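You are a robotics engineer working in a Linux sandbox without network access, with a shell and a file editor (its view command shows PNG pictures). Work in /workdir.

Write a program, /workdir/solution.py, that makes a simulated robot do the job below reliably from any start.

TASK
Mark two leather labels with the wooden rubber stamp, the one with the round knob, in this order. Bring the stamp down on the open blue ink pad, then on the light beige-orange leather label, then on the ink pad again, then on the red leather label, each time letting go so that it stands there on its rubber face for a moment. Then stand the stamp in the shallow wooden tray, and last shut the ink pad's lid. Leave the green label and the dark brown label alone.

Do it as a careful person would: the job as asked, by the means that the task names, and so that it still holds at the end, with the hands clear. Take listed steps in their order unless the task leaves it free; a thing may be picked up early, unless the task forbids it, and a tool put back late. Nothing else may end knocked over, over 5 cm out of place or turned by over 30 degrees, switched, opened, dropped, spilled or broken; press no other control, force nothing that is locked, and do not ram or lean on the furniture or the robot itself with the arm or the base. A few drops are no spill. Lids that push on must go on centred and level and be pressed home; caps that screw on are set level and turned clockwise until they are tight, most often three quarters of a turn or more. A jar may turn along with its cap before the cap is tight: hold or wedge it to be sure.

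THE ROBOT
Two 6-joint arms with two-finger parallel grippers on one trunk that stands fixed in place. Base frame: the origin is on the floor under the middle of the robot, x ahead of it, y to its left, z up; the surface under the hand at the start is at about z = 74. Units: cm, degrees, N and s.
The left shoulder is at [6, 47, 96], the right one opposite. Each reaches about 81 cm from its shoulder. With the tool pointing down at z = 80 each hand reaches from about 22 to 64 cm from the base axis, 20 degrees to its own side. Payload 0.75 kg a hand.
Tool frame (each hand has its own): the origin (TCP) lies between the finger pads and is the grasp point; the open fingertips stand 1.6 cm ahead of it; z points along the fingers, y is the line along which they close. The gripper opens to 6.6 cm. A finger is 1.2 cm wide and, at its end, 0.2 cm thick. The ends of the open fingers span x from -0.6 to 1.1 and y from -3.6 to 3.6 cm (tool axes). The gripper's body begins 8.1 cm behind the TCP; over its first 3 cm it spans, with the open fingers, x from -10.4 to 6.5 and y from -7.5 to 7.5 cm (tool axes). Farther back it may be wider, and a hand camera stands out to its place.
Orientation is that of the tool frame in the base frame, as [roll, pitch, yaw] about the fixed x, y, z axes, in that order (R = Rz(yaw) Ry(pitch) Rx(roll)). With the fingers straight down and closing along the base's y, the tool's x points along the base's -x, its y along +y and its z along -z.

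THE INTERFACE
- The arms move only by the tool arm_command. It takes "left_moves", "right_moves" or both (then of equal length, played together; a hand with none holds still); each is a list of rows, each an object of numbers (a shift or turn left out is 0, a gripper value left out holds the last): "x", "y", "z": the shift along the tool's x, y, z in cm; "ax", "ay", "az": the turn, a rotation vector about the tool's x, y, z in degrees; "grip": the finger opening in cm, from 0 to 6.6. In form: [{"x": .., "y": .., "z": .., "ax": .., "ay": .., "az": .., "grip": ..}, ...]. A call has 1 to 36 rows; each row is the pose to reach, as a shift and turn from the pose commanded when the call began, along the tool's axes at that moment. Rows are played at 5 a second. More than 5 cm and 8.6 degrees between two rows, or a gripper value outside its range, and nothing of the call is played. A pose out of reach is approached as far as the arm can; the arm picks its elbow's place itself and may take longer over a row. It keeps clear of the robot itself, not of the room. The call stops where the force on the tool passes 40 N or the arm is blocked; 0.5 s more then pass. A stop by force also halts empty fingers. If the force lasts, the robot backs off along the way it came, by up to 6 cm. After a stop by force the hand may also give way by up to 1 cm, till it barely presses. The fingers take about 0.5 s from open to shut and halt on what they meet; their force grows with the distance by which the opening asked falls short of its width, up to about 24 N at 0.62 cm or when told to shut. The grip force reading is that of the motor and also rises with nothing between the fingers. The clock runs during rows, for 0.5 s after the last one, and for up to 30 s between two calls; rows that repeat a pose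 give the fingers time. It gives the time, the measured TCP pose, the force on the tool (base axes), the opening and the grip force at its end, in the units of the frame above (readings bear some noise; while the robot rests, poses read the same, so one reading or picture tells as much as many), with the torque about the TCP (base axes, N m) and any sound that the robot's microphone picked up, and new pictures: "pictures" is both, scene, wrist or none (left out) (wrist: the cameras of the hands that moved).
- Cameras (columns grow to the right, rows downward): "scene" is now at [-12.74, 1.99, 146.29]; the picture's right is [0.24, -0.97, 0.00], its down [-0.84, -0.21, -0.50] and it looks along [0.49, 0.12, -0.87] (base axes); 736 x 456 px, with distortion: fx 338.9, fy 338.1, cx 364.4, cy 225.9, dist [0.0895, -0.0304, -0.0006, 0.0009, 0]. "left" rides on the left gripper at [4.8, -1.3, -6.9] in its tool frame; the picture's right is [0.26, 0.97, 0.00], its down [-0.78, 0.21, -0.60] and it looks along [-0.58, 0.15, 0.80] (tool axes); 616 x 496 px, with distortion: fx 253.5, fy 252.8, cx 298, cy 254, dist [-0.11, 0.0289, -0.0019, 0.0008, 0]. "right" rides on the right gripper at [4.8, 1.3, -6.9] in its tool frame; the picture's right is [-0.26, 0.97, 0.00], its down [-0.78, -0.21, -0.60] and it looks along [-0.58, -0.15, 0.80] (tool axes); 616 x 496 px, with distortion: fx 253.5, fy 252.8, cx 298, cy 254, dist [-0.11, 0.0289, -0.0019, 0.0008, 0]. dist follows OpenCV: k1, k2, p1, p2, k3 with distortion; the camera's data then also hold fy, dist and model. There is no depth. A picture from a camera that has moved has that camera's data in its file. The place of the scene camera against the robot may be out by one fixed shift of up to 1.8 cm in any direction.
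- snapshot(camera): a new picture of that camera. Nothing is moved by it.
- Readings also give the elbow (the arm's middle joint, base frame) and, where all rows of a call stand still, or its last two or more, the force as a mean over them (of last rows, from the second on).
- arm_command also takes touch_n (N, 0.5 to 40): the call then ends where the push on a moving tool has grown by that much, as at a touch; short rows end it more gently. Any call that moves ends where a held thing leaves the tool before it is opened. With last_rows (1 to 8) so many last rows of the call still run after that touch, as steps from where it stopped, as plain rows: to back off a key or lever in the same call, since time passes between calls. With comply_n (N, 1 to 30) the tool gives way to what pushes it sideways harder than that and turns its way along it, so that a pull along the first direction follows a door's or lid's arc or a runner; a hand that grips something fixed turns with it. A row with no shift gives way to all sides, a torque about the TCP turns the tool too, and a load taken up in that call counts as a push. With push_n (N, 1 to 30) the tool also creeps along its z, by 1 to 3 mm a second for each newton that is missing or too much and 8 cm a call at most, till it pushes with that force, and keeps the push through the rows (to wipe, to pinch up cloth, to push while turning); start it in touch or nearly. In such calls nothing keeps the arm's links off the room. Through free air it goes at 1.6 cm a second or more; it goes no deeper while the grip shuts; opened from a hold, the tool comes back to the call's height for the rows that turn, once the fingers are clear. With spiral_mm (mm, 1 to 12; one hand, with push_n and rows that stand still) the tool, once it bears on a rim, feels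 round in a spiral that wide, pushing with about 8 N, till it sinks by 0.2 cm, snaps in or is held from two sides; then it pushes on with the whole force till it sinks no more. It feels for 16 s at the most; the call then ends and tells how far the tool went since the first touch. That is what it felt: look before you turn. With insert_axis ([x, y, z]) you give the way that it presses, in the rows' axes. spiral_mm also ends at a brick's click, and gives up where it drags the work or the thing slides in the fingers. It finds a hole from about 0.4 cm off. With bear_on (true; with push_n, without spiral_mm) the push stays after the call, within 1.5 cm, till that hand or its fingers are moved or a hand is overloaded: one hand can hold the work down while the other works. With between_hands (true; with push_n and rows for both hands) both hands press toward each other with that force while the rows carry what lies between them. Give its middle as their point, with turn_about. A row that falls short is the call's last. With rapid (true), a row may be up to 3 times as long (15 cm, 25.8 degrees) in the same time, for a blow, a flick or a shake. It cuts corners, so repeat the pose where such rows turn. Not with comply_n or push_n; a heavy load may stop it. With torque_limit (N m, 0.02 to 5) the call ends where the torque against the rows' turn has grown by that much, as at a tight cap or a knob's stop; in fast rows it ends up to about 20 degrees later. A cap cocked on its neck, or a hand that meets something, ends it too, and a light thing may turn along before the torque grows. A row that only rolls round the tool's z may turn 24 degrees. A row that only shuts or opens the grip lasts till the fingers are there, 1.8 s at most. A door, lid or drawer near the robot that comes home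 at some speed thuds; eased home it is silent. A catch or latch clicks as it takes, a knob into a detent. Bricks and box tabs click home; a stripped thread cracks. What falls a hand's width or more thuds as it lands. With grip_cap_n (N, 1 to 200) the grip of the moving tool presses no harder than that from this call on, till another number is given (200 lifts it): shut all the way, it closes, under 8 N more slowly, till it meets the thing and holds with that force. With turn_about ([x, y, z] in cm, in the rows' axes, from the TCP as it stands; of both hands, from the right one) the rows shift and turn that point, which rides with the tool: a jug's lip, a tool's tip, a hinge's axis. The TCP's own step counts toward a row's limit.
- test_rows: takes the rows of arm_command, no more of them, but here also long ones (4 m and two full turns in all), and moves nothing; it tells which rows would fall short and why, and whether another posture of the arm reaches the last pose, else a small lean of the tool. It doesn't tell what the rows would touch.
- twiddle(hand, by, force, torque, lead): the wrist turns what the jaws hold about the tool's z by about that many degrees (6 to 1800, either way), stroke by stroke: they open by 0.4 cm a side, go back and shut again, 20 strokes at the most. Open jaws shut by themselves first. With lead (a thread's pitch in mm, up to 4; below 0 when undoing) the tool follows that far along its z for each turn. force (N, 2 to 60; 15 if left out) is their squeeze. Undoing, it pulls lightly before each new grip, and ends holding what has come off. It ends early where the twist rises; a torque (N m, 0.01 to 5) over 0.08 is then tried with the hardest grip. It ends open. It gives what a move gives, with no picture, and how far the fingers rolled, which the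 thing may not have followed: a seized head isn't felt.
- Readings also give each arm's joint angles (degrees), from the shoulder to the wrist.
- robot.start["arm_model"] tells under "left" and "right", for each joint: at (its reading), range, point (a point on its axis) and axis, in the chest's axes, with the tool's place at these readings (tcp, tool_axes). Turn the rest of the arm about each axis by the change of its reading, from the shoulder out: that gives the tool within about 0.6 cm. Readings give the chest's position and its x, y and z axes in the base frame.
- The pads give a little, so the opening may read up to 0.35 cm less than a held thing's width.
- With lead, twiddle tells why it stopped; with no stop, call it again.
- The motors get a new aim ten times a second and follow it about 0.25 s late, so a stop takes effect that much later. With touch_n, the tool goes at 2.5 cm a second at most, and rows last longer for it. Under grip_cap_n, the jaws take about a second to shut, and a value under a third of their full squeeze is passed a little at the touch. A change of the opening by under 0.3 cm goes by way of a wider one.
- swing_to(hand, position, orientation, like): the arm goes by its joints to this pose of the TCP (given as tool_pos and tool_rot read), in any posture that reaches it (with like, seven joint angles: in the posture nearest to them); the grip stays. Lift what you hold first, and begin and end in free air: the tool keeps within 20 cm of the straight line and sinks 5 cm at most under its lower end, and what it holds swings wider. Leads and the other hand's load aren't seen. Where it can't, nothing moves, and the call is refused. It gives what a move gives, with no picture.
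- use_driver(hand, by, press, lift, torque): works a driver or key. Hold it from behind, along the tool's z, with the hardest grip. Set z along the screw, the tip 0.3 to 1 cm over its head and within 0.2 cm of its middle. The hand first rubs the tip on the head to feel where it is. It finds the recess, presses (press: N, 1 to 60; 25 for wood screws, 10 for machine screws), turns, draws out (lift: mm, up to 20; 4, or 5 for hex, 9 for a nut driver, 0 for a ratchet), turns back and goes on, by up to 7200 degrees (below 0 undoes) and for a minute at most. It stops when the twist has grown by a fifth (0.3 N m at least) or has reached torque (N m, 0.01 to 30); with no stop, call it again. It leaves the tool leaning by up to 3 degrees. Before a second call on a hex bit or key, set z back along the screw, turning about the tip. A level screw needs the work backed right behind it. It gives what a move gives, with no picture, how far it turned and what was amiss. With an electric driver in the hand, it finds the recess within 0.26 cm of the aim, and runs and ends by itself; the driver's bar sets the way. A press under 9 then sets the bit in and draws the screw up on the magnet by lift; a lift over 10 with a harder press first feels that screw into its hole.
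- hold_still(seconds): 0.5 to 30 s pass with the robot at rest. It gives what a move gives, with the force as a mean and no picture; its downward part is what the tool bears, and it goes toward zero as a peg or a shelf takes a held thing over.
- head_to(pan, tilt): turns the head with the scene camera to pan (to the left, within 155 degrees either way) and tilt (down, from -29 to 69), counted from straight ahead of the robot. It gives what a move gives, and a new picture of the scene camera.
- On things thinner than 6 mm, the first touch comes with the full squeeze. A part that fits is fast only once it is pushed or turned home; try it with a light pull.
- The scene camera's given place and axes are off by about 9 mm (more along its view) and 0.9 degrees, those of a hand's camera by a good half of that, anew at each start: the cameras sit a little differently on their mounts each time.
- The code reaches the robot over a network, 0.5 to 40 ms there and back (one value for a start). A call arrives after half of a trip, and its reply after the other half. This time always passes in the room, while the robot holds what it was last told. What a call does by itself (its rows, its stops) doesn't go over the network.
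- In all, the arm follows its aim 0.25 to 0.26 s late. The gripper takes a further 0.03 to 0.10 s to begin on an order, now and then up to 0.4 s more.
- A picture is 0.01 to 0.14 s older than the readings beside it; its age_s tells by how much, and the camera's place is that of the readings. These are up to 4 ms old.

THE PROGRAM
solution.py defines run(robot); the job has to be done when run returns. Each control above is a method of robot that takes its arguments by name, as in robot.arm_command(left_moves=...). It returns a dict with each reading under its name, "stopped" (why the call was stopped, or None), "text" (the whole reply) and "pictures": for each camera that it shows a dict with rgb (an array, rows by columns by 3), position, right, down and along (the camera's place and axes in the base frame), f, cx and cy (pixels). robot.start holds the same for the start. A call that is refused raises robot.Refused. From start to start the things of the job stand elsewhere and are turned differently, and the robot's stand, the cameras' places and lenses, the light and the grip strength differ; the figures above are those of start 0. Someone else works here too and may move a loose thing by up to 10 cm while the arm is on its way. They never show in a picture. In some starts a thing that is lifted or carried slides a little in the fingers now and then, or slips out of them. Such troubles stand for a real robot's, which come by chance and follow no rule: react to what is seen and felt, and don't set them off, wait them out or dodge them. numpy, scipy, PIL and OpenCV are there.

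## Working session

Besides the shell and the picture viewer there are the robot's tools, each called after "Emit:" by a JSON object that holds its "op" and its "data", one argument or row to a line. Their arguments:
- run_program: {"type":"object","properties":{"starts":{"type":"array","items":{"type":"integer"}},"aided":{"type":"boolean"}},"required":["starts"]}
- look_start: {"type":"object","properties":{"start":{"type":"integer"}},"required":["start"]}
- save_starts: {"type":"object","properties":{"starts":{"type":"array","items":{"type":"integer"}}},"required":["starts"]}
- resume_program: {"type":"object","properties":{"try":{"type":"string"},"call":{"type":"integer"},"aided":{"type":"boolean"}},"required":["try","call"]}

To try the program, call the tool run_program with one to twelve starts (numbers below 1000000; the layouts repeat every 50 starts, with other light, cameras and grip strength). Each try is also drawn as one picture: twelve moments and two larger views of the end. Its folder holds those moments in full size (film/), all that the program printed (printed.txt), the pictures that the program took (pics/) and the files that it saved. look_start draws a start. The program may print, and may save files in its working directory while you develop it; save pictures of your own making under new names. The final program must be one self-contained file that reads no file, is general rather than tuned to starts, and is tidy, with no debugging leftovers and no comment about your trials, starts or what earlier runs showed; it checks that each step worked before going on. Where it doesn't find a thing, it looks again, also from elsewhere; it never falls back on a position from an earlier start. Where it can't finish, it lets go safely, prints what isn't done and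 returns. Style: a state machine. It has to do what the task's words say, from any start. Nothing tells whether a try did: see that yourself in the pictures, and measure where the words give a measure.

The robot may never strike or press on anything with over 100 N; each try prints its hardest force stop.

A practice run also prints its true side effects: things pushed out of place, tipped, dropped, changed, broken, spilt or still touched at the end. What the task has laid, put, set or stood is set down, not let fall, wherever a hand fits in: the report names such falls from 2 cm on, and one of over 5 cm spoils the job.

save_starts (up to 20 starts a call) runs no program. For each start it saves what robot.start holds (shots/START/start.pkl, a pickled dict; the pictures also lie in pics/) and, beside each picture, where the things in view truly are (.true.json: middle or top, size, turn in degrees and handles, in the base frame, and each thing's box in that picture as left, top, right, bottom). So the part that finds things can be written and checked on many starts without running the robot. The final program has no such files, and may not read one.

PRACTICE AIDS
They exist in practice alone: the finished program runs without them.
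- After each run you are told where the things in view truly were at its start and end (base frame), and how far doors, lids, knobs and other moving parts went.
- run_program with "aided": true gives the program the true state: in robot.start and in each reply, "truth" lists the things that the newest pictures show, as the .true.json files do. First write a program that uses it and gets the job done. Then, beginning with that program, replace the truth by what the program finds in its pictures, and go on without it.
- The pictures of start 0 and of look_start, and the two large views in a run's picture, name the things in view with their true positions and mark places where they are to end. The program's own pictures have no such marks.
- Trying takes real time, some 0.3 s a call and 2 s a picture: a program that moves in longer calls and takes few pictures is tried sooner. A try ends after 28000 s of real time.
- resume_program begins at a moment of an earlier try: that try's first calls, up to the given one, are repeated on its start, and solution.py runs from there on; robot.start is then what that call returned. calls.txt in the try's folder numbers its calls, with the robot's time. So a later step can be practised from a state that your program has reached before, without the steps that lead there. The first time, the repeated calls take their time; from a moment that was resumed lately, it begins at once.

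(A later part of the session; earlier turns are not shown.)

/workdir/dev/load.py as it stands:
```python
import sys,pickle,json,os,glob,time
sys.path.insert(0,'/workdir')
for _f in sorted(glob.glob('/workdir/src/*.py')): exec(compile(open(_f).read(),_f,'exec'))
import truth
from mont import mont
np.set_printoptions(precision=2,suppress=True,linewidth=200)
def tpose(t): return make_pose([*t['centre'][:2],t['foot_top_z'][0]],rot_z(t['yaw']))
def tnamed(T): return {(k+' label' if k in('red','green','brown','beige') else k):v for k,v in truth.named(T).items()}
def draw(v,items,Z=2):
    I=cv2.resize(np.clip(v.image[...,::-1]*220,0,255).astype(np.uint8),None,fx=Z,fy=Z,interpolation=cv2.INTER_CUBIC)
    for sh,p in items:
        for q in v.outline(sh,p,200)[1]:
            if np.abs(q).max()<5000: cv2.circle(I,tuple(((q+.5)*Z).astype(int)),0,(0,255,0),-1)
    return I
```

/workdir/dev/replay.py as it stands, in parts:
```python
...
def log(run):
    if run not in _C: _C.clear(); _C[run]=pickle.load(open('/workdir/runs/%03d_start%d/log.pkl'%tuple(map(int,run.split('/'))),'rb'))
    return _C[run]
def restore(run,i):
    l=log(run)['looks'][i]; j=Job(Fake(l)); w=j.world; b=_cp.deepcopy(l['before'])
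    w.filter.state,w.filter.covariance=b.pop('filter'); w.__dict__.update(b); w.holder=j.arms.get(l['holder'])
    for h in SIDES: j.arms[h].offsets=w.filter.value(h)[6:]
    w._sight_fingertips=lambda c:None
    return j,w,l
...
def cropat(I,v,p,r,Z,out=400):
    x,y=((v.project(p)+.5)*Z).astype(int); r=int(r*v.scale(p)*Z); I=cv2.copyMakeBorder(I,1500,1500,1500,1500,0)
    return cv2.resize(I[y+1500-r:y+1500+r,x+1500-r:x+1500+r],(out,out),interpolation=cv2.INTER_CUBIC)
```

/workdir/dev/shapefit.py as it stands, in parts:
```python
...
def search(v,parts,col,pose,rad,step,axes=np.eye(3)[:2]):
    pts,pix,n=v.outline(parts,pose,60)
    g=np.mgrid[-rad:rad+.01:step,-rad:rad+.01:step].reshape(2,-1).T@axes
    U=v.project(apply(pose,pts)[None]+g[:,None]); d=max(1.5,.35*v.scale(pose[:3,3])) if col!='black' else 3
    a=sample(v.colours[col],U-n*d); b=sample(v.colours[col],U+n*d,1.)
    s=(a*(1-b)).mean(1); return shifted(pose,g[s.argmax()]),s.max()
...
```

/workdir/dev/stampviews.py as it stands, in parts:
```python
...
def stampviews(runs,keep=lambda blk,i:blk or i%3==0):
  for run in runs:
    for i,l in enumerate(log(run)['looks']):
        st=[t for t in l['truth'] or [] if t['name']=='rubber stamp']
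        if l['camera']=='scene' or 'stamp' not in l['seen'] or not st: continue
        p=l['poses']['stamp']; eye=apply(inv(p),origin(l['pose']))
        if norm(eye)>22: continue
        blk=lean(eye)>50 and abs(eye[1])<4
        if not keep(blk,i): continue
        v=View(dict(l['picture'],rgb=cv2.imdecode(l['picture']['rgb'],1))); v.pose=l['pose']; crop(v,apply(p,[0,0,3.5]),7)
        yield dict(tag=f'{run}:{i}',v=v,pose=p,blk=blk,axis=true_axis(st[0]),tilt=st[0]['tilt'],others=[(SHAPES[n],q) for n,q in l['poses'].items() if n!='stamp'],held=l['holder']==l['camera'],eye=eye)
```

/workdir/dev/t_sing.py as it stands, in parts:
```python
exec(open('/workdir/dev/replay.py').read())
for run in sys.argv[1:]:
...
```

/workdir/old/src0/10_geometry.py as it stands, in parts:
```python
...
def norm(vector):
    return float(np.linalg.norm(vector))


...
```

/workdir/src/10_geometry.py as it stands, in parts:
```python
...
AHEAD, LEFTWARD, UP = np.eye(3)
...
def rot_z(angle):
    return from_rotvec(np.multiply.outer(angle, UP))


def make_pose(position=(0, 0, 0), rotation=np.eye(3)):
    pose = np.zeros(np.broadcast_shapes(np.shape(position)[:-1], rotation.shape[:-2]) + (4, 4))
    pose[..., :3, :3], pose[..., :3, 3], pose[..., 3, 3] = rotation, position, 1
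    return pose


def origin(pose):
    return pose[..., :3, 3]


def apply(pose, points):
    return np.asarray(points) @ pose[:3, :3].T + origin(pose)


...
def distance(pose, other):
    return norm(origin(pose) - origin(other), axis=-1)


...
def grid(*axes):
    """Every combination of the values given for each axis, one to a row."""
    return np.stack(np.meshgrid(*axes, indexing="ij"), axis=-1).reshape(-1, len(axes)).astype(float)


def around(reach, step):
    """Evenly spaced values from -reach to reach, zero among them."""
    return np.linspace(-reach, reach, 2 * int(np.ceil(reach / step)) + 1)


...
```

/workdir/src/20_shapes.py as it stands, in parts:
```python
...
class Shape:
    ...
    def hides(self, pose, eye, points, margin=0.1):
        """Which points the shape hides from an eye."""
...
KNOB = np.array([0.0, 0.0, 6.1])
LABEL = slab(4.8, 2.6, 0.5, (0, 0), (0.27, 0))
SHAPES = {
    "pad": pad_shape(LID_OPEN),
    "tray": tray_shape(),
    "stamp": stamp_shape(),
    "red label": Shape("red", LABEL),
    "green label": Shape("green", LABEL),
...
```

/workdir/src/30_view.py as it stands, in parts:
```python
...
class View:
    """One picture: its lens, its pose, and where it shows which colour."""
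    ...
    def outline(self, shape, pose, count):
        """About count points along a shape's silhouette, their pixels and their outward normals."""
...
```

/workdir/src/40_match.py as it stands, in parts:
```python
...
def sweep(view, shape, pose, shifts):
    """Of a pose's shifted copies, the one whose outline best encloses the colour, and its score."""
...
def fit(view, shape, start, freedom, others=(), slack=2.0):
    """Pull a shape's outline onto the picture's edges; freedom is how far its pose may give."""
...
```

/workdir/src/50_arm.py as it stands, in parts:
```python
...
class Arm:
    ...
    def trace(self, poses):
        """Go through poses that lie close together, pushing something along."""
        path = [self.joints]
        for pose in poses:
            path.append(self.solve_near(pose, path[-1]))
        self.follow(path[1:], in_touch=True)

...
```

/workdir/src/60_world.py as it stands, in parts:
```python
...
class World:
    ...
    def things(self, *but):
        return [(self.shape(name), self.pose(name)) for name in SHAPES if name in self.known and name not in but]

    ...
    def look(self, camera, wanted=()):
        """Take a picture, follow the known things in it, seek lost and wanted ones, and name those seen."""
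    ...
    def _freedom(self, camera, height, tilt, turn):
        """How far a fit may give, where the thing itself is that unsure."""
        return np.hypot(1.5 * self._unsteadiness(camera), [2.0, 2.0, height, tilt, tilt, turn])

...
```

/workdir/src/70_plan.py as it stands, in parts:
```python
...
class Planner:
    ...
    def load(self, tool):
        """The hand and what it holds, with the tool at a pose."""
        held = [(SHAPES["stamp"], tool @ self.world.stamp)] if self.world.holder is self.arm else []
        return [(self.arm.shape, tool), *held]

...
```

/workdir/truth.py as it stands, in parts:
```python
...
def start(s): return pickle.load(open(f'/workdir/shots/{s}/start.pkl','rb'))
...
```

```bash
cd /workdir && export OMP_NUM_THREADS=1 OPENBLAS_NUM_THREADS=1 && python - <<'E'
import glob,re,numpy as np
seat=dict(pad=1.3,beige=.33,red=.33,tray=.45)
for f in sorted(glob.glob('/workdir/runs/01[1-4]_start*/trace.txt')):
    T=open(f).read().split('\n')
    for i,(a,b) in enumerate(zip(T,T[1:])):
        if a.startswith('  on ') and b.startswith('LET_STAND'):
            m=re.match(r'  on (\w+).*?(True|False) \[(.*?)\] yaw (\S+) lean (\S+)',a); z=float(m[3].split()[2])-seat[m[1]]
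            t=re.search(r'foot (\S+)',a)
            if abs(z)>.24 or float(m[5])>2.5 or (t and abs(float(t[1])-74-seat[m[1]])>.1): print(f[14:-10],b[:22],re.sub(' +',' ',a), '|', re.sub(r' err.*','',T[i-1])[2:70])
E
```

```text
011_start14 LET_STAND step 4 c179   on tray True [-0.43 0.26 0.64] yaw -89 lean 4.6 | TRUE [ 0.3 -0.1] foot 74.5 yaw -88.0 tilt 3 | look 46 c179 left pa6/83 tr6/87 re7/91 st6/91
011_start16 LET_STAND step 0 c32 t  on pad True [-0.12 -0. 1.03] yaw -0 lean 0.8 | TRUE [0.1 0. ] foot 75.3 yaw 0.0 tilt 0 | look 10 c32 left pa6/92 be10/100 st6/95
011_start16 LET_STAND step 2 c82 t  on pad True [-0.01 -0.04 0.94] yaw 0 lean 1.8 | TRUE [0. 0.1] foot 75.3 yaw 0.0 tilt 1 | look 24 c82 left pa6/93 br6/100 be10/100 st7/99
011_start16 LET_STAND step 3 c138   on red label True [0.05 0.14 0.59] yaw -3 lean 1.3 | TRUE [0.1 0. ] foot 74.3 yaw 1.0 tilt 7 | look 38 c138 right pa4/91 re5/60 re5/60 st9/72
011_start16 LET_STAND step 3 c223   on red label True [ 0.39 -0.06 0.64] yaw -1 lean 1.5 | TRUE [0.2 0.1] foot 74.3 yaw 1.0 tilt 5 | look 60 c223 right pa4/93 re3/68 re3/68 st9/73
011_start17 LET_STAND step 0 c30 t  on pad True [ 0.31 -0.61 1.68] yaw 1 lean 2.3 | TRUE [0.5 0.3] foot 75.6 yaw 0.0 tilt 1 | look 9 c30 right tr4/59 tr4/59 st7/97
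011_start17 LET_STAND step 4 c136   on tray True [-1.19 -0.17 0.7 ] yaw -37 lean 0.8 | TRUE [ 0. -1.3] foot 74.5 yaw -38.0 tilt 3 | look 37 c136 right tr4/100 br9/97 be10/78 st8/84
011_start5 LET_STAND step 3 c116   on red label True [ 0.18 -0.02 0.07] yaw -0 lean 1.1 | TRUE [0. 0.] foot 74.3 yaw -1.0 tilt 1 | look 33 c116 right st8/90
011_start6 LET_STAND step 0 c31 t  on pad True [0.08 0.19 1.45] yaw -0 lean 0.8 | TRUE [ 0.2 -0.3] foot 75.4 yaw 0.0 tilt 2 | look 9 c31 left pa6/93 st7/97
011_start6 LET_STAND step 4 c176   on tray True [-1.08 -1.31 0.81] yaw 12 lean 6.3 | TRUE [ 1.3 -0.1] foot 74.5 yaw 13.0 tilt 8 | look 46 c176 left tr4/79 st8/77
011_start7 LET_STAND step 3 c110   on red label True [ 0.18 -0.27 0.46] yaw 0 lean 0.7 | TRUE [ 0.3 -0.2] foot 74.5 yaw 0.0 tilt 0 | look 30 c110 left re4/100 st7/98
012_start19 LET_STAND step 0 c29 t  on pad True [-0.24 -0.04 1.43] yaw 5 lean 0.5 | TRUE [0. 0.2] foot 75.5 yaw 5.0 tilt 0 | look 9 c29 right pa6/96 pa6/96 st7/93
012_start28 LET_STAND step 2 c87 t  on pad True [-0.27 -0.31 1.54] yaw 0 lean 0.8 | TRUE [ 0.3 -0.4] foot 75.5 yaw 1.0 tilt 1 | look 24 c87 left st7/97
012_start60 LET_STAND step 4 c141   on tray True [ 0.06 -0.03 0.11] yaw 5 lean 3.4 | TRUE [-0.2 0. ] foot 74.5 yaw 2.0 tilt 1 | look 39 c141 left tr7/100 br7/95 be7/100 st8/87
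012_start68 LET_STAND step 0 c31 t  on pad True [ 0.23 -0.48 1.91] yaw -4 lean 0.2 | TRUE [0.2 0.5] foot 75.9 yaw -4.0 tilt 1 | look 9 c31 right tr4/60 br7/100 tr4/58 st7/92
013_start122 LET_STAND step 4 c136   on tray True [ 0.2 -0.09 0. ] yaw -19 lean 2.8 | look 40 c136 left pa3/44 tr6/99 br4/81 be3/84 pa3/44 st9/88 br4/81 b
013_start131 LET_STAND step 2 c86 t  on pad True [ 0.51 -0.11 1.77] yaw 0 lean 1.0 | look 25 c86 left pa5/95 pa5/95 st7/100
014_start101 LET_STAND step 4 c168   on tray True [-0.03 0.13 0.45] yaw -50 lean 0.2 | TRUE [-0.1 0.1] foot 74.6 yaw -48.0 tilt 0 | look 46 c168 right br9/100 st9/97
014_start104 LET_STAND step 1 c63 t  on beige label True [-0.18 -0.15 0.88] yaw -0 lean 0.2 | TRUE [0.1 0. ] foot 75.1 yaw 0.0 tilt 0 | look 18 c63 left be3/100 st6/92
```

```bash
cd /workdir && for x in "012_start68 c31" "013_start131 c86" "011_start17 c30" "012_start28 c87" "012_start19 c29" "012_start21 c30"; do set -- $x; echo $1; grep -B11 -m1 "^LET_STAND.* $2 " runs/$1/trace.txt | grep "move\|SET_D" | sed -E 's/ +/ /g; s/\[ /[/g' | cut -c1-170; done
```

```text
012_start68
 move c21 right n4 to [39.3 6.3 84.3] miss [0.32 -0.16 0.16] 0.5 dq [-0.2 0. -0.4 -0.5 0.4 0.3] F [-17.1, -25.5, -1.3]
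 move c22 right n2 to [39.2 6.6 82.5] miss [0.18 0.08 0.15] 0.5 dq [-0. -0.1 -0.1 -0.2 -0.3 -0.1] F [3.0, 5.5, 5.8]
 move c23 right n1 to [39. 6.4 82. ] miss [-0.01 -0.13 -0.34] 0.2 dq [-0. 0. 0.6 -0.1 -0.5 -0.1] F [5.7, 8.4, 3.3]
 move c24 right n1 to [38.9 6.4 82.2] miss [-0.09 -0.13 -0.19] 0.3 dq [0. -0. 0.4 -0.1 -0. -0.1] F [-7.4, -11.2, -6.3]
 move c26 right n1 to [38.8 6.6 82.1] miss [-0.07 -0.05 0.17] 0.3 dq [0. -0.4 0.5 -0. -0.2 0.3] F [-18.0, -24.5, 0.4]
 move c27 right n2 to [38.8 6.8 81.4] miss [-0.04 0.1 0.07] 0.4 dq [0. 0.1 -0.3 0.1 0.2 -0.4] F [-16.9, -23.6, 2.1]
 move c28 right n1 to [38.9 6.8 81.1] miss [0.08 0.13 0.1 ] 0.3 dq [0. 0.2 -0.5 -0. 0.1 -0.1] F [-5.5, -8.2, 1.7]
 move c29 right n1 to [38.9 6.8 81.1] miss [0.08 0.12 0.36] 0.2 dq [-0. -0. -0.6 -0. 0.5 0.1] F [-15.3, -23.9, 4.1]
013_start131
SET_DOWN step 2 c77 t87.2 left q [-59. 56. 50. 4. 64. -16.] w 2.74
 move c78 left n2 to [37. -4.7 84.7] miss [0.03 -0.31 0.24] 0.2 dq [-0.1 0.5 -1.4 -0. 0.7 -0. ] F [-15.1, 26.6, -1.8]
 move c79 left n3 to [37. -4.6 82.9] miss [0.06 -0.24 0.31] 0.4 dq [-0.1 0.1 -0.7 0.1 0.2 -0.1] F [3.8, -7.0, 5.7]
 move c80 left n1 to [37. -4.4 82.5] miss [0. -0.06 -0.12] 0.1 dq [-0.1 0.1 -0. 0.1 -0.2 -0.1] F [11.6, -21.7, -0.8]
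 move c82 left n1 to [36.9 -4.4 82.3] miss [-0.08 0. 0.07] 0.1 dq [-0.1 -0.1 0. 0.1 0.1 -0.1] F [-13.1, 19.9, 1.7]
 move c83 left n2 to [37. -4.3 81.7] miss [0.03 0.06 0.08] 0.2 dq [0. -0.3 0.5 0.1 -0.4 0.1] F [1.4, -2.4, 5.0]
 move c84 left n1 to [37.1 -4.6 81.7] miss [0.1 -0.21 0.41] 0.6 dq [0.1 -0.2 -0.4 -0.3 -0. 0.1] F [-13.7, 24.2, 1.7]
011_start17
 move c20 right n3 to [38.6 1.3 84. ] miss [-0.04 -0.09 -0.25] 0.3 dq [0. 0. 0.4 -0.2 -0.3 0.4] F [-13.9, -20.8, -1.5]
 move c21 right n2 to [38.7 1.5 82.3] miss [0.04 0.09 -0.19] 0.4 dq [0.1 0.5 -0.6 -0.3 0.2 0. ] F [1.3, 3.3, 4.4]
 move c22 right n1 to [38.6 1.5 82.1] miss [-0.09 0.09 -0.34] 0.3 dq [0.1 0.5 -0.4 0. 0.1 0. ] F [12.3, 17.2, -2.2]
 move c23 right n1 to [38.6 1.4 82.1] miss [-0.08 0. -0.4 ] 0.4 dq [0.1 0.5 -0.2 0. 0.1 0. ] F [12.6, 19.8, -4.3]
 move c25 right n1 to [38.5 1.3 81.8] miss [-0.16 -0.08 -0.23] 0.4 dq [0.1 -0. 0.5 0. -0.2 -0.2] F [3.4, 5.3, 0.1]
 move c26 right n1 to [38.6 1.4 82.2] miss [-0.05 0.03 0.14] 0.1 dq [0.1 -0. -0.2 0. 0.3 0. ] F [-8.9, -12.2, -3.4]
 move c27 right n2 to [38.7 1.3 81.5] miss [0.09 -0.06 -0.01] 0.1 dq [-0.1 -0.1 0.2 0. -0.3 -0.1] F [-6.0, -7.6, 1.8]
 move c28 right n1 to [39. 1.6 81.7] miss [0.3 0.24 0.51] 1.0 dq [-0.1 -0.3 -0.4 0. -0.3 -0.1] F [-13.6, -20.5, 2.4]
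012_start28
SET_DOWN step 2 c77 t91.3 left q [-48. 43. 75. -1. 53. 7.] w 2.7
 move c78 left n3 to [40.1 3.4 84.3] miss [0.09 0.35 -0.01] 0.6 dq [0.1 -0.5 1. 0.7 -0.6 -0.3] F [-13.1, 16.4, -0.1]
 move c79 left n2 to [40. 3. 82.3] miss [0. 0. -0.15] 0.5 dq [-0. 0.4 -0.5 0.1 0.5 -0.2] F [-11.8, 13.7, 1.5]
 move c81 left n1 to [39.9 3. 81.9] miss [-0.12 0.08 -0.15] 0.5 dq [-0. 0.2 -0.1 -0.1 0.4 -0.1] F [-14.1, 16.7, 1.3]
 move c82 left n1 to [40.2 2.9 82. ] miss [0.12 0.01 -0.08] 0.4 dq [0. 0.1 0.1 0.2 -0.3 0.2] F [15.1, -19.6, -6.1]
 move c83 left n2 to [40.1 2.8 81.6] miss [-0. -0.05 0.05] 0.3 dq [0. -0. -0.1 -0.2 -0. -0.1] F [-4.1, 5.5, 3.5]
 move c84 left n1 to [40.1 2.9 81.3] miss [0.02 -0.04 0.17] 0.3 dq [0. -0.1 -0.2 -0.2 0.2 0.4] F [-1.0, -0.4, 5.4]
 move c85 left n1 to [40.2 2.7 81.3] miss [0.12 -0.15 0.46] 0.5 dq [0. -0.4 -0.2 -0.2 0.1 0.2] F [-0.2, 0.7, 7.9]
012_start19
SET_DOWN step 0 c19 t32.3 right q [61. 68. 28. -7. 66. 23.] w 2.66
 move c20 right n3 to [42.2 5.2 83.6] miss [-0.12 0.08 -0.68] 0.2 dq [0.1 0.6 0.1 0.1 -0.5 0.2] F [19.0, 28.9, -4.1]
 move c21 right n2 to [42.3 5.2 82.5] miss [-0.03 0.12 0.07] 0.4 dq [-0. 0.4 -1. 0.4 0.8 -0.1] F [3.3, 5.7, 5.1]
 move c23 right n1 to [42.3 5.1 81.7] miss [0.01 -0.04 -0.32] 0.2 dq [-0. 0.3 -0.1 0.1 -0.1 -0.1] F [17.8, 25.9, -4.8]
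 move c24 right n1 to [42.3 5. 82. ] miss [-0.02 -0.18 -0.07] 0.4 dq [-0. -0.1 0.2 -0.2 0.2 -0. ] F [17.9, 25.1, -6.0]
 move c25 right n2 to [42.2 5.2 81.7] miss [-0.07 0.1 0.18] 0.5 dq [0. -0.2 0.1 0.3 -0.1 0.2] F [-9.6, -14.9, 2.7]
 move c26 right n1 to [42.3 5.2 81.3] miss [-0.01 0.06 0.11] 0.2 dq [-0. -0.1 -0. 0.2 -0. -0.1] F [-12.1, -17.8, 2.3]
 move c27 right n1 to [42.3 5.3 81.2] miss [0.03 0.13 0.37] 0.5 dq [-0. -0.2 -0.2 0.2 0.1 0.2] F [-1.6, -2.5, 4.9]
012_start21
```

```bash
cd /workdir && export OMP_NUM_THREADS=1 OPENBLAS_NUM_THREADS=1 && ls shots | tr '\n' ' '; ls shots/4 shots/4/pics; python - <<'E'
import json,glob
d=json.load(open(glob.glob('/workdir/shots/4/pics/*scene*.true.json')[0]))
d=d if isinstance(d,list) else d.get('things',d)
for t in d[:14]: print({k:v for k,v in t.items() if k not in('box',)})
E
grep -n "look [789] " runs/012_start68/trace.txt | cut -c1-260
```

```text
0 1 10 11 12 13 14 15 16 17 18 19 2 20 21 22 23 24 25 26 27 28 29 3 30 31 32 33 34 35 36 37 4 5 6 7 8 9 shots/4:
pics
start.pkl

shots/4/pics:
000_left.json
000_left.png
000_left.true.json
000_right.json
000_right.png
000_right.true.json
000_scene.json
000_scene.png
000_scene.true.json
{'name': 'rubber stamp', 'centre': [29.9, -17.0, 77.9], 'size': [6.2, 3.2, 7.8], 'yaw': -20.0, 'tilt': 0, 'foot_top_z': [74.0, 81.8], 'handles': [[29.9, -17.0, 80.1]]}
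{'name': 'ink pad', 'centre': [32.4, 0.5, 74.6], 'size': [11.0, 7.2, 1.3], 'yaw': -77.0, 'tilt': 0, 'foot_top_z': [74.0, 75.3]}
{'name': 'leather label', 'centre': [43.0, 19.0, 74.2], 'size': [4.8, 2.6, 0.4], 'yaw': -90.0, 'tilt': 0, 'foot_top_z': [74.0, 74.3]}
{'name': 'leather label', 'centre': [44.9, -14.8, 74.2], 'size': [4.8, 2.6, 0.4], 'yaw': 75.0, 'tilt': 0, 'foot_top_z': [74.0, 74.3]}
{'name': 'label tray', 'top': [32.7, 19.0, 74.5], 'size': [13.6, 8.6], 'yaw': -42.0}
{'name': 'ink pad lid', 'centre': [38.0, 1.7, 78.7], 'handles': [[39.6, 2.1, 82.3]], 'moves': 'turns', 'axis': [-0.22, 0.98, 0.0], 'pivot': [36.1, 1.3, 75.2], 'now': 115.0, 'shut_open': [0.0, 115.0]}
{'name': 'label tray', 'centre': [32.7, 19.0, 74.7], 'size': [15.0, 10.0, 1.4], 'yaw': -42.0, 'tilt': 0, 'foot_top_z': [74.0, 75.4]}
{'name': 'row counter clear key', 'centre': [50.6, 20.3, 76.0], 'handles': [[50.6, 20.3, 76.2]], 'moves': 'slides', 'axis': [0.0, 0.0, -1.0], 'now': -0.0, 'shut_open': [0.0, 0.2]}
{'name': 'row counter plus key', 'centre': [50.6, 23.3, 76.0], 'handles': [[50.6, 23.3, 76.2]], 'moves': 'slides', 'axis': [0.0, 0.0, -1.0], 'now': -0.0, 'shut_open': [0.0, 0.2]}
{'name': 'row counter', 'centre': [52.5, 22.0, 74.9], 'size': [6.4, 8.4, 1.9], 'yaw': -90.0, 'tilt': 0, 'foot_top_z': [74.0, 75.9]}
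{'name': 'leather label', 'centre': [42.0, 33.0, 74.2], 'size': [4.8, 2.6, 0.4], 'yaw': -90.0, 'tilt': 0, 'foot_top_z': [74.0, 74.3]}
{'name': 'mobile phone', 'centre': [54.5, 9.5, 74.4], 'size': [7.3, 15.2, 0.9], 'yaw': -73.0, 'tilt': 0, 'foot_top_z': [74.0, 74.9]}
{'name': 'leather label', 'centre': [26.0, 3.0, 74.2], 'size': [4.8, 2.6, 0.4], 'yaw': -90.0, 'tilt': 0, 'foot_top_z': [74.0, 74.3]}
{'name': 'care card', 'centre': [51.5, -5.0, 74.0], 'size': [12.7, 7.6, 0.0], 'yaw': -103.0, 'tilt': 0, 'foot_top_z': [74.0, 74.0]}
20:  look 7 c20 right pa8/98 tr5/91 tr5/91 st7/100 err [-0.3  0.2  0.  -2.6  1.5  0.9] knob [ 0.26  0.02 -0.35] lean 0.9 z 79.00 | true [41.9, 0.9, 82.9] tilt 1 d [ 0.1  -0.82  0.  ]
26:  look 8 c25 right tr4/58 br8/100 S:pa6/52 tr4/58 st7/96 err [ 0.   0.3 -0.2 -2.6  1.5  1.2] knob [ 0.27  0.01 -0.42] lean 0.3 z 76.30 | true [38.6, 6.8, 80.3] tilt 1 d [-0.03 -0.63 -0.1 ]
31:  look 9 c31 right tr4/60 br7/100 tr4/58 st7/92 err [ 0.   0.3 -0.1 -2.7  1.5  1.2] knob [ 0.27  0.   -0.37] lean 0.2 z 75.91 | true [38.9, 7.3, 79.9] tilt 1 d [ 0.05 -0.62 -0.09]
```

```bash
cd /workdir && export OMP_NUM_THREADS=1 OPENBLAS_NUM_THREADS=1 && cat > dev/t_relax.py <<'E'
import glob,pickle,re,sys,numpy as np
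np.set_printoptions(precision=2,suppress=True,linewidth=200)
A=[]
for d in sorted(glob.glob('/workdir/runs/%s_start*'%sys.argv[1])):
    G=pickle.load(open(d+'/log.pkl','rb'))['calls']
    for m in re.finditer(r'^LET_STAND step (\d) c(\d+) \S+ (\w+)',open(d+'/trace.txt').read(),re.M):
        c,s=int(m[2]),m[3]; P=np.array([G[k][2][s+'_tool_pos'] for k in (c-3,c-2,c,c+1)]); Q=np.array([G[k][2][s+'_joint angles'] for k in (c-3,c-2,c,c+1)])
        D=np.diff(P,axis=0); A.append(np.r_[D[:,2],np.linalg.norm(D[:,:2],axis=1)])
        if D[:2,2].sum()>.2 or A[-1][3:].max()>.4: print(d[-12:],m[1],A[-1],Q[0],np.diff(Q,axis=0)[0])
A=np.array(A); print(len(A),A.mean(0),A.std(0))
E
python dev/t_relax.py '01[1-4]'
cat > dev/t_gap.py <<'E'
import json,glob,numpy as np
def box(t,size=None):
    s=size or t['size']; a=np.radians(t['yaw']); R=np.array([[np.cos(a),-np.sin(a)],[np.sin(a),np.cos(a)]])
    return np.array([[1,1],[1,-1],[-1,-1],[-1,1]])*np.array(s[:2])/2@R.T+t['centre'][:2]
a=np.radians(np.arange(360)); D=np.c_[np.cos(a),np.sin(a)].T
for s in range(38):
    T={}
    for f in glob.glob(f'/workdir/shots/{s}/pics/*.true.json'):
        d=json.load(open(f)); d=d if isinstance(d,list) else d['things']
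        for t in d:
            if 'centre' in t and 'size' in t and 'yaw' in t: T[(t['name'],*t['centre'])]=t
    L=[t for t in T.values() if t['name']=='leather label']; out=[]
    for l in L:
        for t in T.values():
            if t is l or t['name'] in('rubber stamp',): continue
            g=((box(t)@D).min(0)-(box(l,(6.2,3.2))@D).max(0)).max()
            if g<1.0: out.append(f"{l['centre'][:2]}/{l['yaw']:.0f} {t['name']} {g:.1f}")
    if out: print(s,out)
E
python dev/t_gap.py
```

```text
s/011_start6 0 [0.1  0.18 0.02 0.08 0.11 0.02] [42.2 45.9  0.  67.1 -0.1 51.5  5.8] [-0.1  0.   0.  -0.2  0.1  0.1  0. ]
/012_start19 0 [0.19 0.06 0.03 0.04 0.03 0.  ] [56.6 56.   0.  48.5 -3.9 56.  18.6] [ 0.  -0.1  0.  -0.3  0.   0.3  0. ]
/012_start28 2 [0.21 0.21 0.03 0.11 0.05 0.13] [50.3 44.2  0.  69.9  5.7 57.8 -1.6] [ 0.   0.   0.  -0.5  0.   0.5  0.1]
/012_start68 0 [0.67 0.2  0.16 0.27 0.04 0.08] [ 56.3  54.7   0.   51.4  11.1  54.2 -22.9] [ 0.   0.   0.  -1.3  0.   1.   0.1]
013_start123 4 [0.22 0.06 0.59 0.06 0.06 0.22] [ 66.7  61.5   0.   39.    5.9  58.3 -17. ] [ 0.   0.1  0.  -0.6 -0.2  0.5  0. ]
013_start129 0 [0.28 0.27 0.   0.06 0.12 0.06] [ 52.2  44.5   0.   69.7   7.1  53.6 -23.3] [ 0.   0.   0.  -0.5 -0.1  0.6  0. ]
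013_start131 3 [0.17 0.25 0.03 0.22 0.17 0.05] [ 61.   33.3   0.   92.4   1.4  53.1 -35.4] [ 0.1  0.   0.  -0.4 -0.1  0.   0.1]
170 [0.03 0.02 0.01 0.04 0.03 0.05] [0.07 0.04 0.06 0.04 0.04 0.04]
4 ['[43.0, 19.0]/-90 label tray -0.2', '[26.0, 3.0]/-90 ink pad 0.1']
5 ['[40.5, 21.0]/79 label tray 0.8', '[24.4, -2.0]/-90 ink pad 0.8']
7 ['[43.0, 25.9]/-90 label tray 0.4']
8 ['[31.0, 9.0]/-90 ink pad 0.9']
10 ['[35.8, 26.6]/14 label tray 0.1']
13 ['[45.3, 25.3]/117 row counter 0.8', '[43.7, -9.2]/113 care card 1.0']
15 ['[31.0, 5.0]/-90 ink pad 1.0']
16 ['[38.0, 23.0]/136 ink pad -0.3', '[40.9, 38.0]/-90 label tray 0.9']
17 ['[55.5, 29.2]/140 row counter 0.8']
18 ['[43.3, 26.7]/110 label tray 0.7', '[43.3, 26.7]/110 leather label 0.4', '[45.0, 33.0]/-90 leather label 0.5']
24 ['[43.8, 28.0]/-90 leather label 0.8']
25 ['[48.6, 28.5]/27 row counter 0.6']
27 ['[62.1, -13.7]/175 care card 0.3']
29 ['[41.7, 23.1]/35 leather label -0.6', '[42.4, 28.0]/-90 leather label -0.6']
30 ['[31.0, 12.5]/-90 ink pad 0.6']
33 ['[46.5, 34.5]/-109 row counter 0.8']
34 ['[31.0, 5.8]/-90 ink pad 1.0']
37 ['[36.4, 33.0]/-90 label tray -0.1']
```

```bash
cd /workdir && export OMP_NUM_THREADS=1 OPENBLAS_NUM_THREADS=1 && cat > dev/t_lying.py <<'E'
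exec(open('/workdir/dev/replay.py').read())
import sys,time
out=[]
for run,ids in (('14/104',[19,22,23,25,27,28,29,30,31,33,35,38,41,43,44]),('14/101',[7,9,10])):
  for i in ids:
    j,w,l=restore(run,i); t0=time.time(); seen=w.look(l['camera'],{'stamp'}); dt=time.time()-t0; v=w.views[l['camera']]
    t=[t for k in log(run)['looks'][:i+1] for t in k['truth'] if t['name']=='rubber stamp'][-1]
    z=np.subtract(t['handles'][0],t['centre']); z[2]=0; z/=norm(z); x=rot_z(t['yaw'])[:,0]; z=np.cross(x,UP)*np.sign(np.cross(x,UP)@z)
    T=make_pose(t['centre']-3.9*z,np.c_[x,np.cross(z,x),z])
    sh=globals().get('LYING_STAMP',SHAPES['stamp'])
    m=fit(v,sh,T,w._freedom(l['camera'],.3,.7,15),w.things('stamp'),.6); sc=sweep(v,sh,T,grid(around(1,.4),around(1,.4),[0]))[0]
    got=w.last.get('S:stamp') or w.last['stamp']
    print(run,i,l['camera'],f'true: vis {m.visible:.2f} sup {m.support:.2f} sweep {sc:.2f} | got',' stamp' in ' '+' '.join(seen),f'{got.visible:.2f} {got.support:.2f}',got.pose is not None and (apply(got.pose,KNOB)-t['handles'][0]).round(1),f'{dt:.1f}s')
    Z=3; I=cv2.resize(np.clip(v.image[...,::-1]*220,0,255).astype(np.uint8),None,fx=Z,fy=Z,interpolation=cv2.INTER_CUBIC)
    for P,c in ((m.pose,(0,255,0)),(got.pose,(0,0,255))):
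        if P is not None:
            for q in v.outline(sh,P,120)[1]: cv2.circle(I,tuple(np.round((q+.5)*Z).astype(int)),1 if l['camera']!='scene' else 0,c,-1)
    out.append(cropat(I,v,np.array(t['centre']),9,Z,250))
cv2.imwrite('/workdir/view/a.png',np.vstack([np.hstack(out[k:k+6]) for k in (0,6,12)]))
E
python dev/t_lying.py
```

```text
14/104 19 left true: vis 0.93 sup 0.56 sweep 0.63 | got False 0.88 0.49 [-14.1  -0.6   5. ] 1.7s
14/104 22 scene true: vis 1.00 sup 0.37 sweep 0.47 | got False 0.95 0.57 [-12.2  -0.6   5. ] 1.6s
14/104 23 left true: vis 0.98 sup 0.58 sweep 0.67 | got False 1.00 0.49 [-15.2  -2.1   4.9] 1.6s
14/104 25 left true: vis 0.96 sup 0.53 sweep 0.52 | got False 0.93 0.55 [-13.9   2.3   5. ] 1.9s
14/104 27 left true: vis 0.97 sup 0.59 sweep 0.74 | got False 0.98 0.59 [ 0.4 -0.2  0. ] 1.8s
14/104 28 right true: vis 0.64 sup 0.80 sweep 0.62 | got False 0.64 0.83 [ 0.5 -0.4 -0.2] 1.0s
14/104 29 left true: vis 0.96 sup 0.57 sweep 0.62 | got False 0.97 0.58 [-16.7  -3.    4.9] 1.9s
14/104 30 right true: vis 1.00 sup 0.60 sweep 0.71 | got False 0.78 0.67 [-11.3  -1.1   0.1] 1.8s
14/104 31 left true: vis 1.00 sup 0.69 sweep 0.84 | got False 1.00 0.69 [ 0.3 -0.1 -0. ] 1.3s
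14/104 33 left true: vis 1.00 sup 0.50 sweep 0.48 | got False 0.55 0.73 [-24.2   4.    0. ] 1.9s
14/104 35 scene true: vis 1.00 sup 0.36 sweep 0.47 | got False 0.95 0.58 [-12.2  -0.6   5. ] 4.1s
14/104 38 left true: vis 0.97 sup 0.50 sweep 0.52 | got False 0.72 0.55 [-18.6   6.5   4.6] 2.9s
14/104 41 right true: vis 0.55 sup 0.77 sweep 0.48 | got False 0.54 0.80 [ 0.2 -0.1 -0.1] 0.8s
14/104 43 right true: vis 1.00 sup 0.64 sweep 0.71 | got False 1.00 0.63 [ 0.2 -0.2  0.1] 2.5s
14/104 44 left true: vis 0.99 sup 0.68 sweep 0.75 | got False 0.99 0.69 [0.3 0.  0. ] 1.6s
14/101 7 right true: vis 0.57 sup 0.97 sweep 0.63 | got False 0.56 1.00 [-0.1  0.1  0.2] 1.5s
14/101 9 scene true: vis 1.00 sup 0.88 sweep 0.91 | got True 1.00 0.88 [-0.1  0.2  0.2] 4.2s
14/101 10 right true: vis 0.85 sup 0.94 sweep 1.00 | got True 0.85 0.94 [-0.1  0.1 -0.2] 0.2s
```

View /workdir/view/a.png

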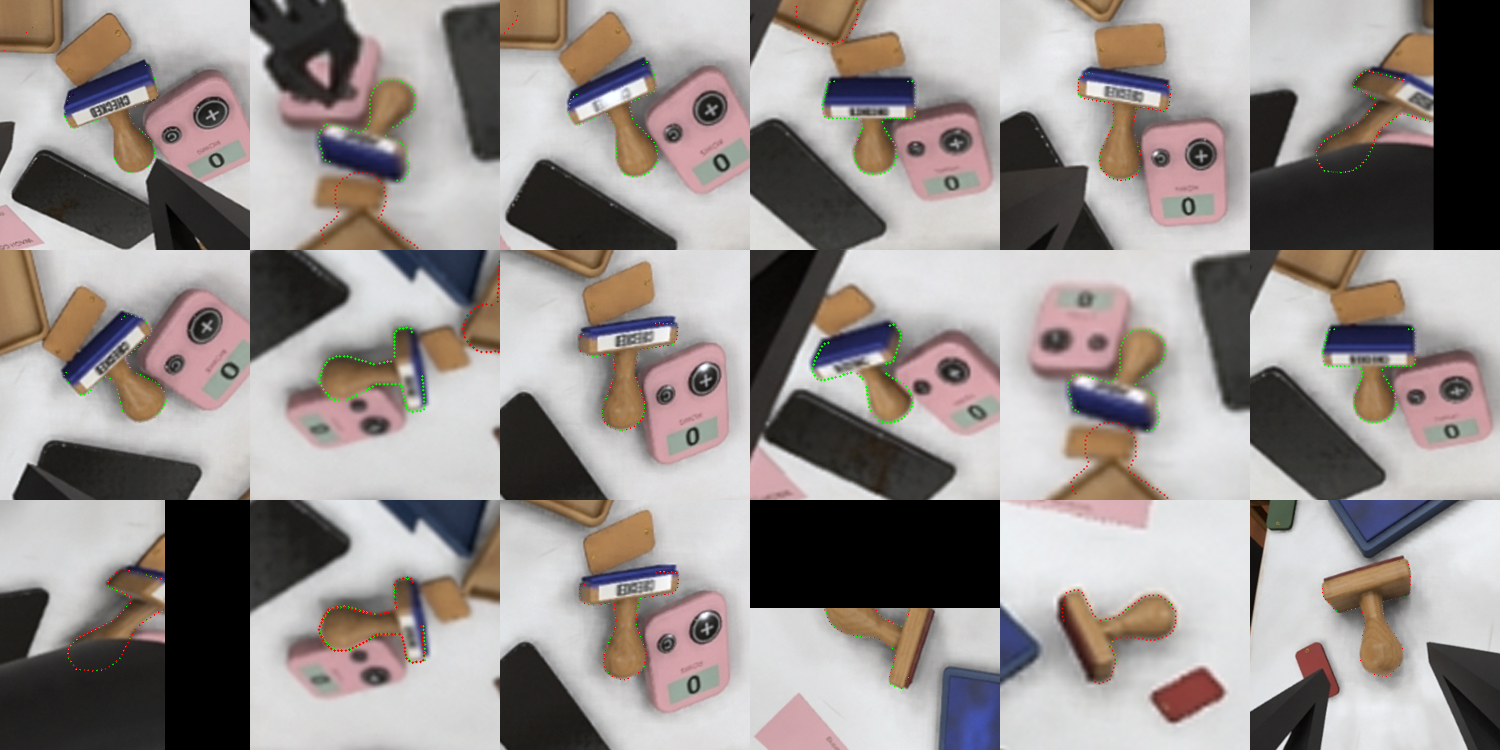

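```bash
cd /workdir && export OMP_NUM_THREADS=1 OPENBLAS_NUM_THREADS=1 && cat > dev/t_mark.py <<'E'
exec(open('/workdir/dev/replay.py').read())
import sys,re
rows=[]
for run in sys.argv[1:]:
    T=open('/workdir/runs/%03d_start%d/trace.txt'%tuple(map(int,run.split('/')))).read(); L=log(run)['looks']; out=[]
    def first(step): return int(re.search(r'SURVEY step %d.*?look (\d+)'%step,T,re.S)[1])
    def crop(i,name,r,dz=0):
        l=L[i]; pic=dict(l['picture'],rgb=cv2.imdecode(l['picture']['rgb'],1)); v=View(pic); v.pose=l['pose']
        I=cropat(pic['rgb'][...,::-1].copy(),v,origin(l['poses'][name])+dz*UP,r,1,240); cv2.putText(I,f'{run}:{i}',(3,14),0,.45,(0,0,255)); return I
    def best(name,a,b):
        sc=[]
        for i in range(a,b):
            l=L[i]
            if name in l['seen'] and l['camera']!='scene' and not SHAPES['stamp'].hides(l['poses']['stamp'],origin(l['pose']),apply(l['poses'][name],LABEL)).any(): sc.append((distance(l['pose'],l['poses'][name]),i))
        return min(sc)[1] if sc else b-1
    out=[crop(4,'stamp',4,1),crop(first(3)-2,'stamp',4,1),crop(best('beige label',0,first(2)),'beige label',3.5),crop(best('beige label',first(2),len(L)),'beige label',3.5),crop(best('red label',0,first(4)),'red label',3.5),crop(best('red label',first(4),len(L)),'red label',3.5)]
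    rows.append(np.hstack(out))
cv2.imwrite('/workdir/view/a.png',np.vstack(rows))
E
python dev/t_mark.py 14/101 14/103 13/120 13/122
```

```text
Traceback (most recent call last):
  File "/workdir/dev/t_mark.py", line 16, in <module>
    out=[crop(4,'stamp',4,1),crop(first(3)-2,'stamp',4,1),crop(best('beige label',0,first(2)),'beige label',3.5),crop(best('beige label',first(2),len(L)),'beige label',3.5),crop(best('red label',0,first(4)),'red label',3.5),crop(best('red label',first(4),len(L)),'red label',3.5)]
                                                               ~~~~^^^^^^^^^^^^^^^^^^^^^^^^^^
  File "/workdir/dev/t_mark.py", line 14, in best
    if name in l['seen'] and l['camera']!='scene' and not SHAPES['stamp'].hides(l['poses']['stamp'],origin(l['pose']),apply(l['poses'][name],LABEL)).any(): sc.append((distance(l['pose'],l['poses'][name]),i))
                                                                                ~~~~~~~~~~^^^^^^^^^
KeyError: 'stamp'
```

View /workdir/view/a.png

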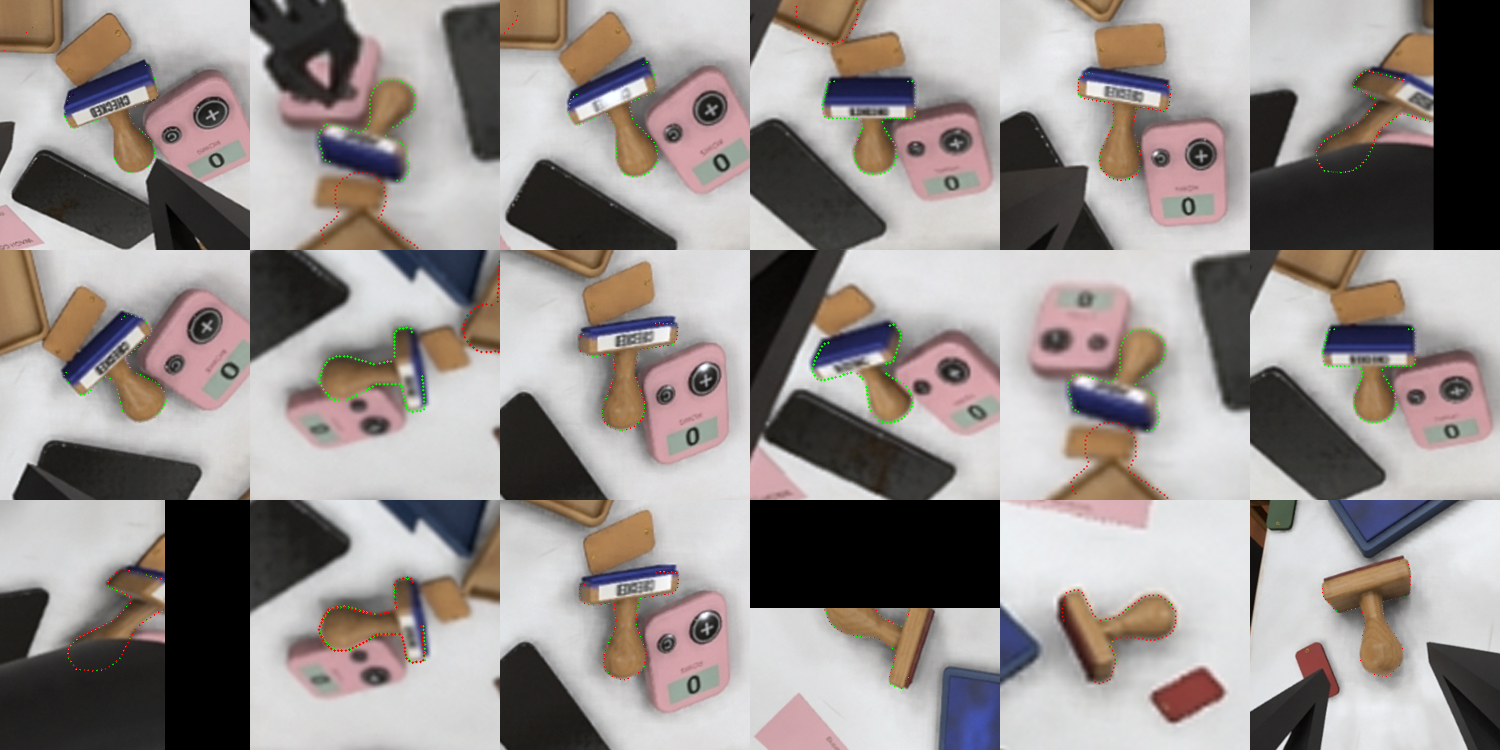

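```bash
cd /workdir && export OMP_NUM_THREADS=1 OPENBLAS_NUM_THREADS=1 && sed -i "s/if name in l\['seen'\] and/if name in l['seen'] and 'stamp' in l['poses'] and/" dev/t_mark.py && python dev/t_mark.py 14/101 14/103 13/120 13/122 && cp view/a.png view/mark.png
```

```text
(no output)
```

View /workdir/view/mark.png

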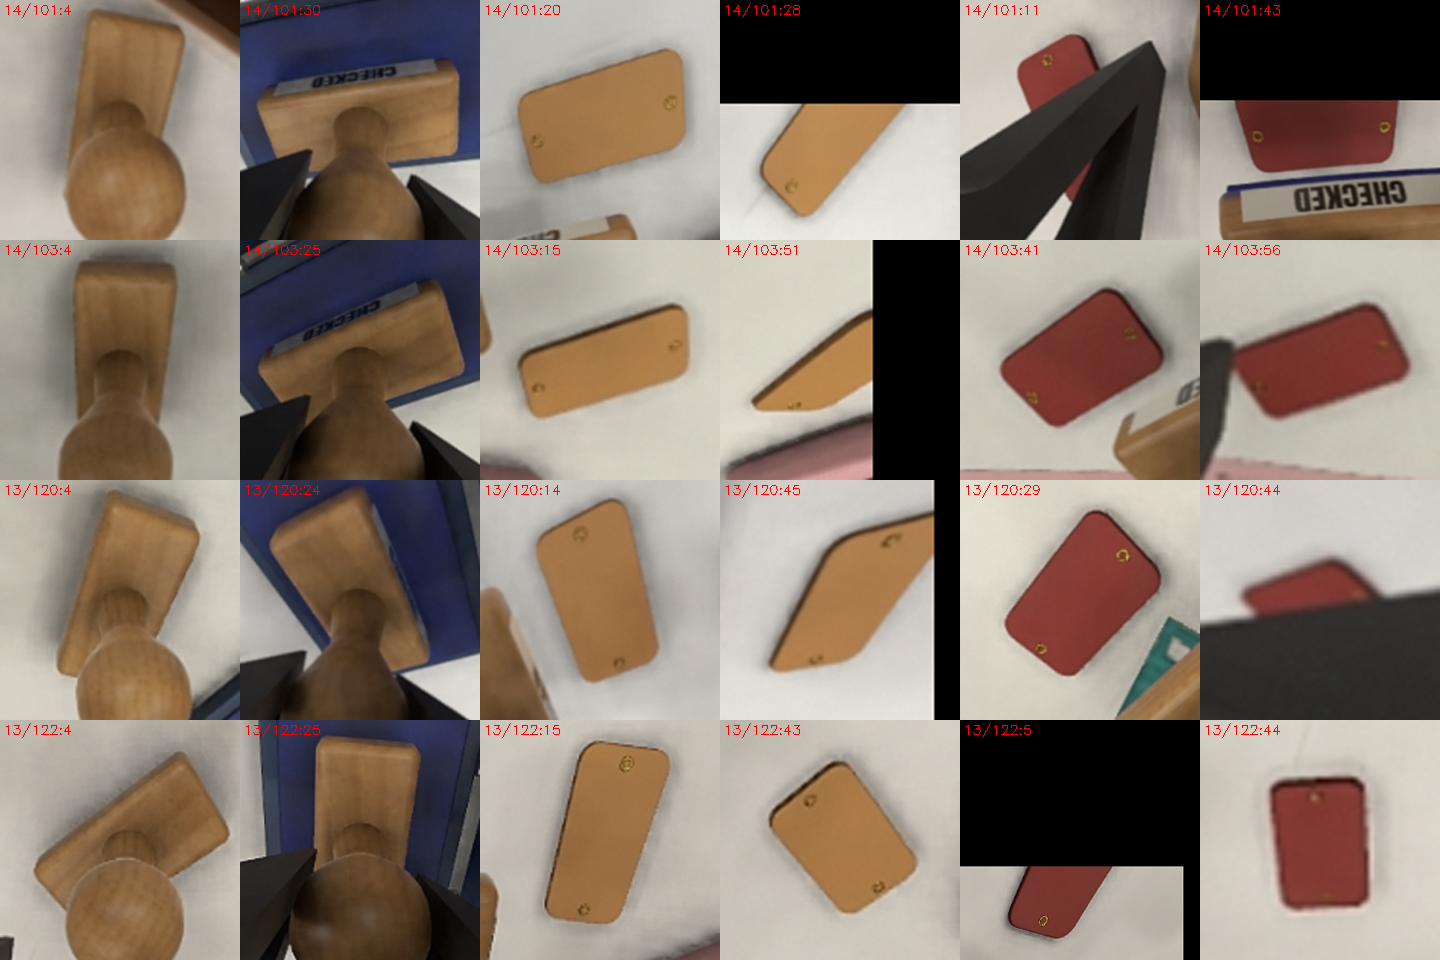

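```bash
cd /workdir && grep -n "^LET_STAND" runs/014_start103/trace.txt | head -3; cat > solution.py <<'E'
import numpy as np, cv2
from scipy.spatial.transform import Rotation as R
def run(robot):
    r=robot.start; out=[]
    def move(d,n=4,**k):
        nonlocal r
        M=R.from_euler('xyz',robot.start['left_tool_rot'],degrees=True).as_matrix(); v=M.T@np.array(d,float)
        r=robot.arm_command(left_moves=[dict(zip('xyz',map(float,v*(i+1)/n))) for i in range(n)],**k)
        print(d,r['left_tool_pos'],r['left_force'],r['left_gripper_width'],r['stopped'],[l for l in r['text'].split('\n') if 'heard' in l])
    for depth in (1.0,1.8,2.6):
        move([0,0,-depth],6); r=robot.hold_still(seconds=2); print('   held',r['left_force'])
        move([0,0,depth+6]); move([5,-3,0],pictures='wrist'); out.append(r['pictures']['left']['rgb'][::-1,::-1,::-1]); move([-5,3,0]); move([0,0,-6],8)
    cv2.imwrite('press.png',np.hstack(out))
E
```

```text
35:LET_STAND step 0 c34 t42.2 left q [-33.  51.  69. -25.  59.  96.] w 2.75
62:LET_STAND step 1 c58 t67.5 left q [-15.  46.  79.   2.  45.  -8.] w 2.75
89:LET_STAND step 2 c83 t90.7 left q [-40.  47.  76.  -2.  47.  12.] w 2.7
```

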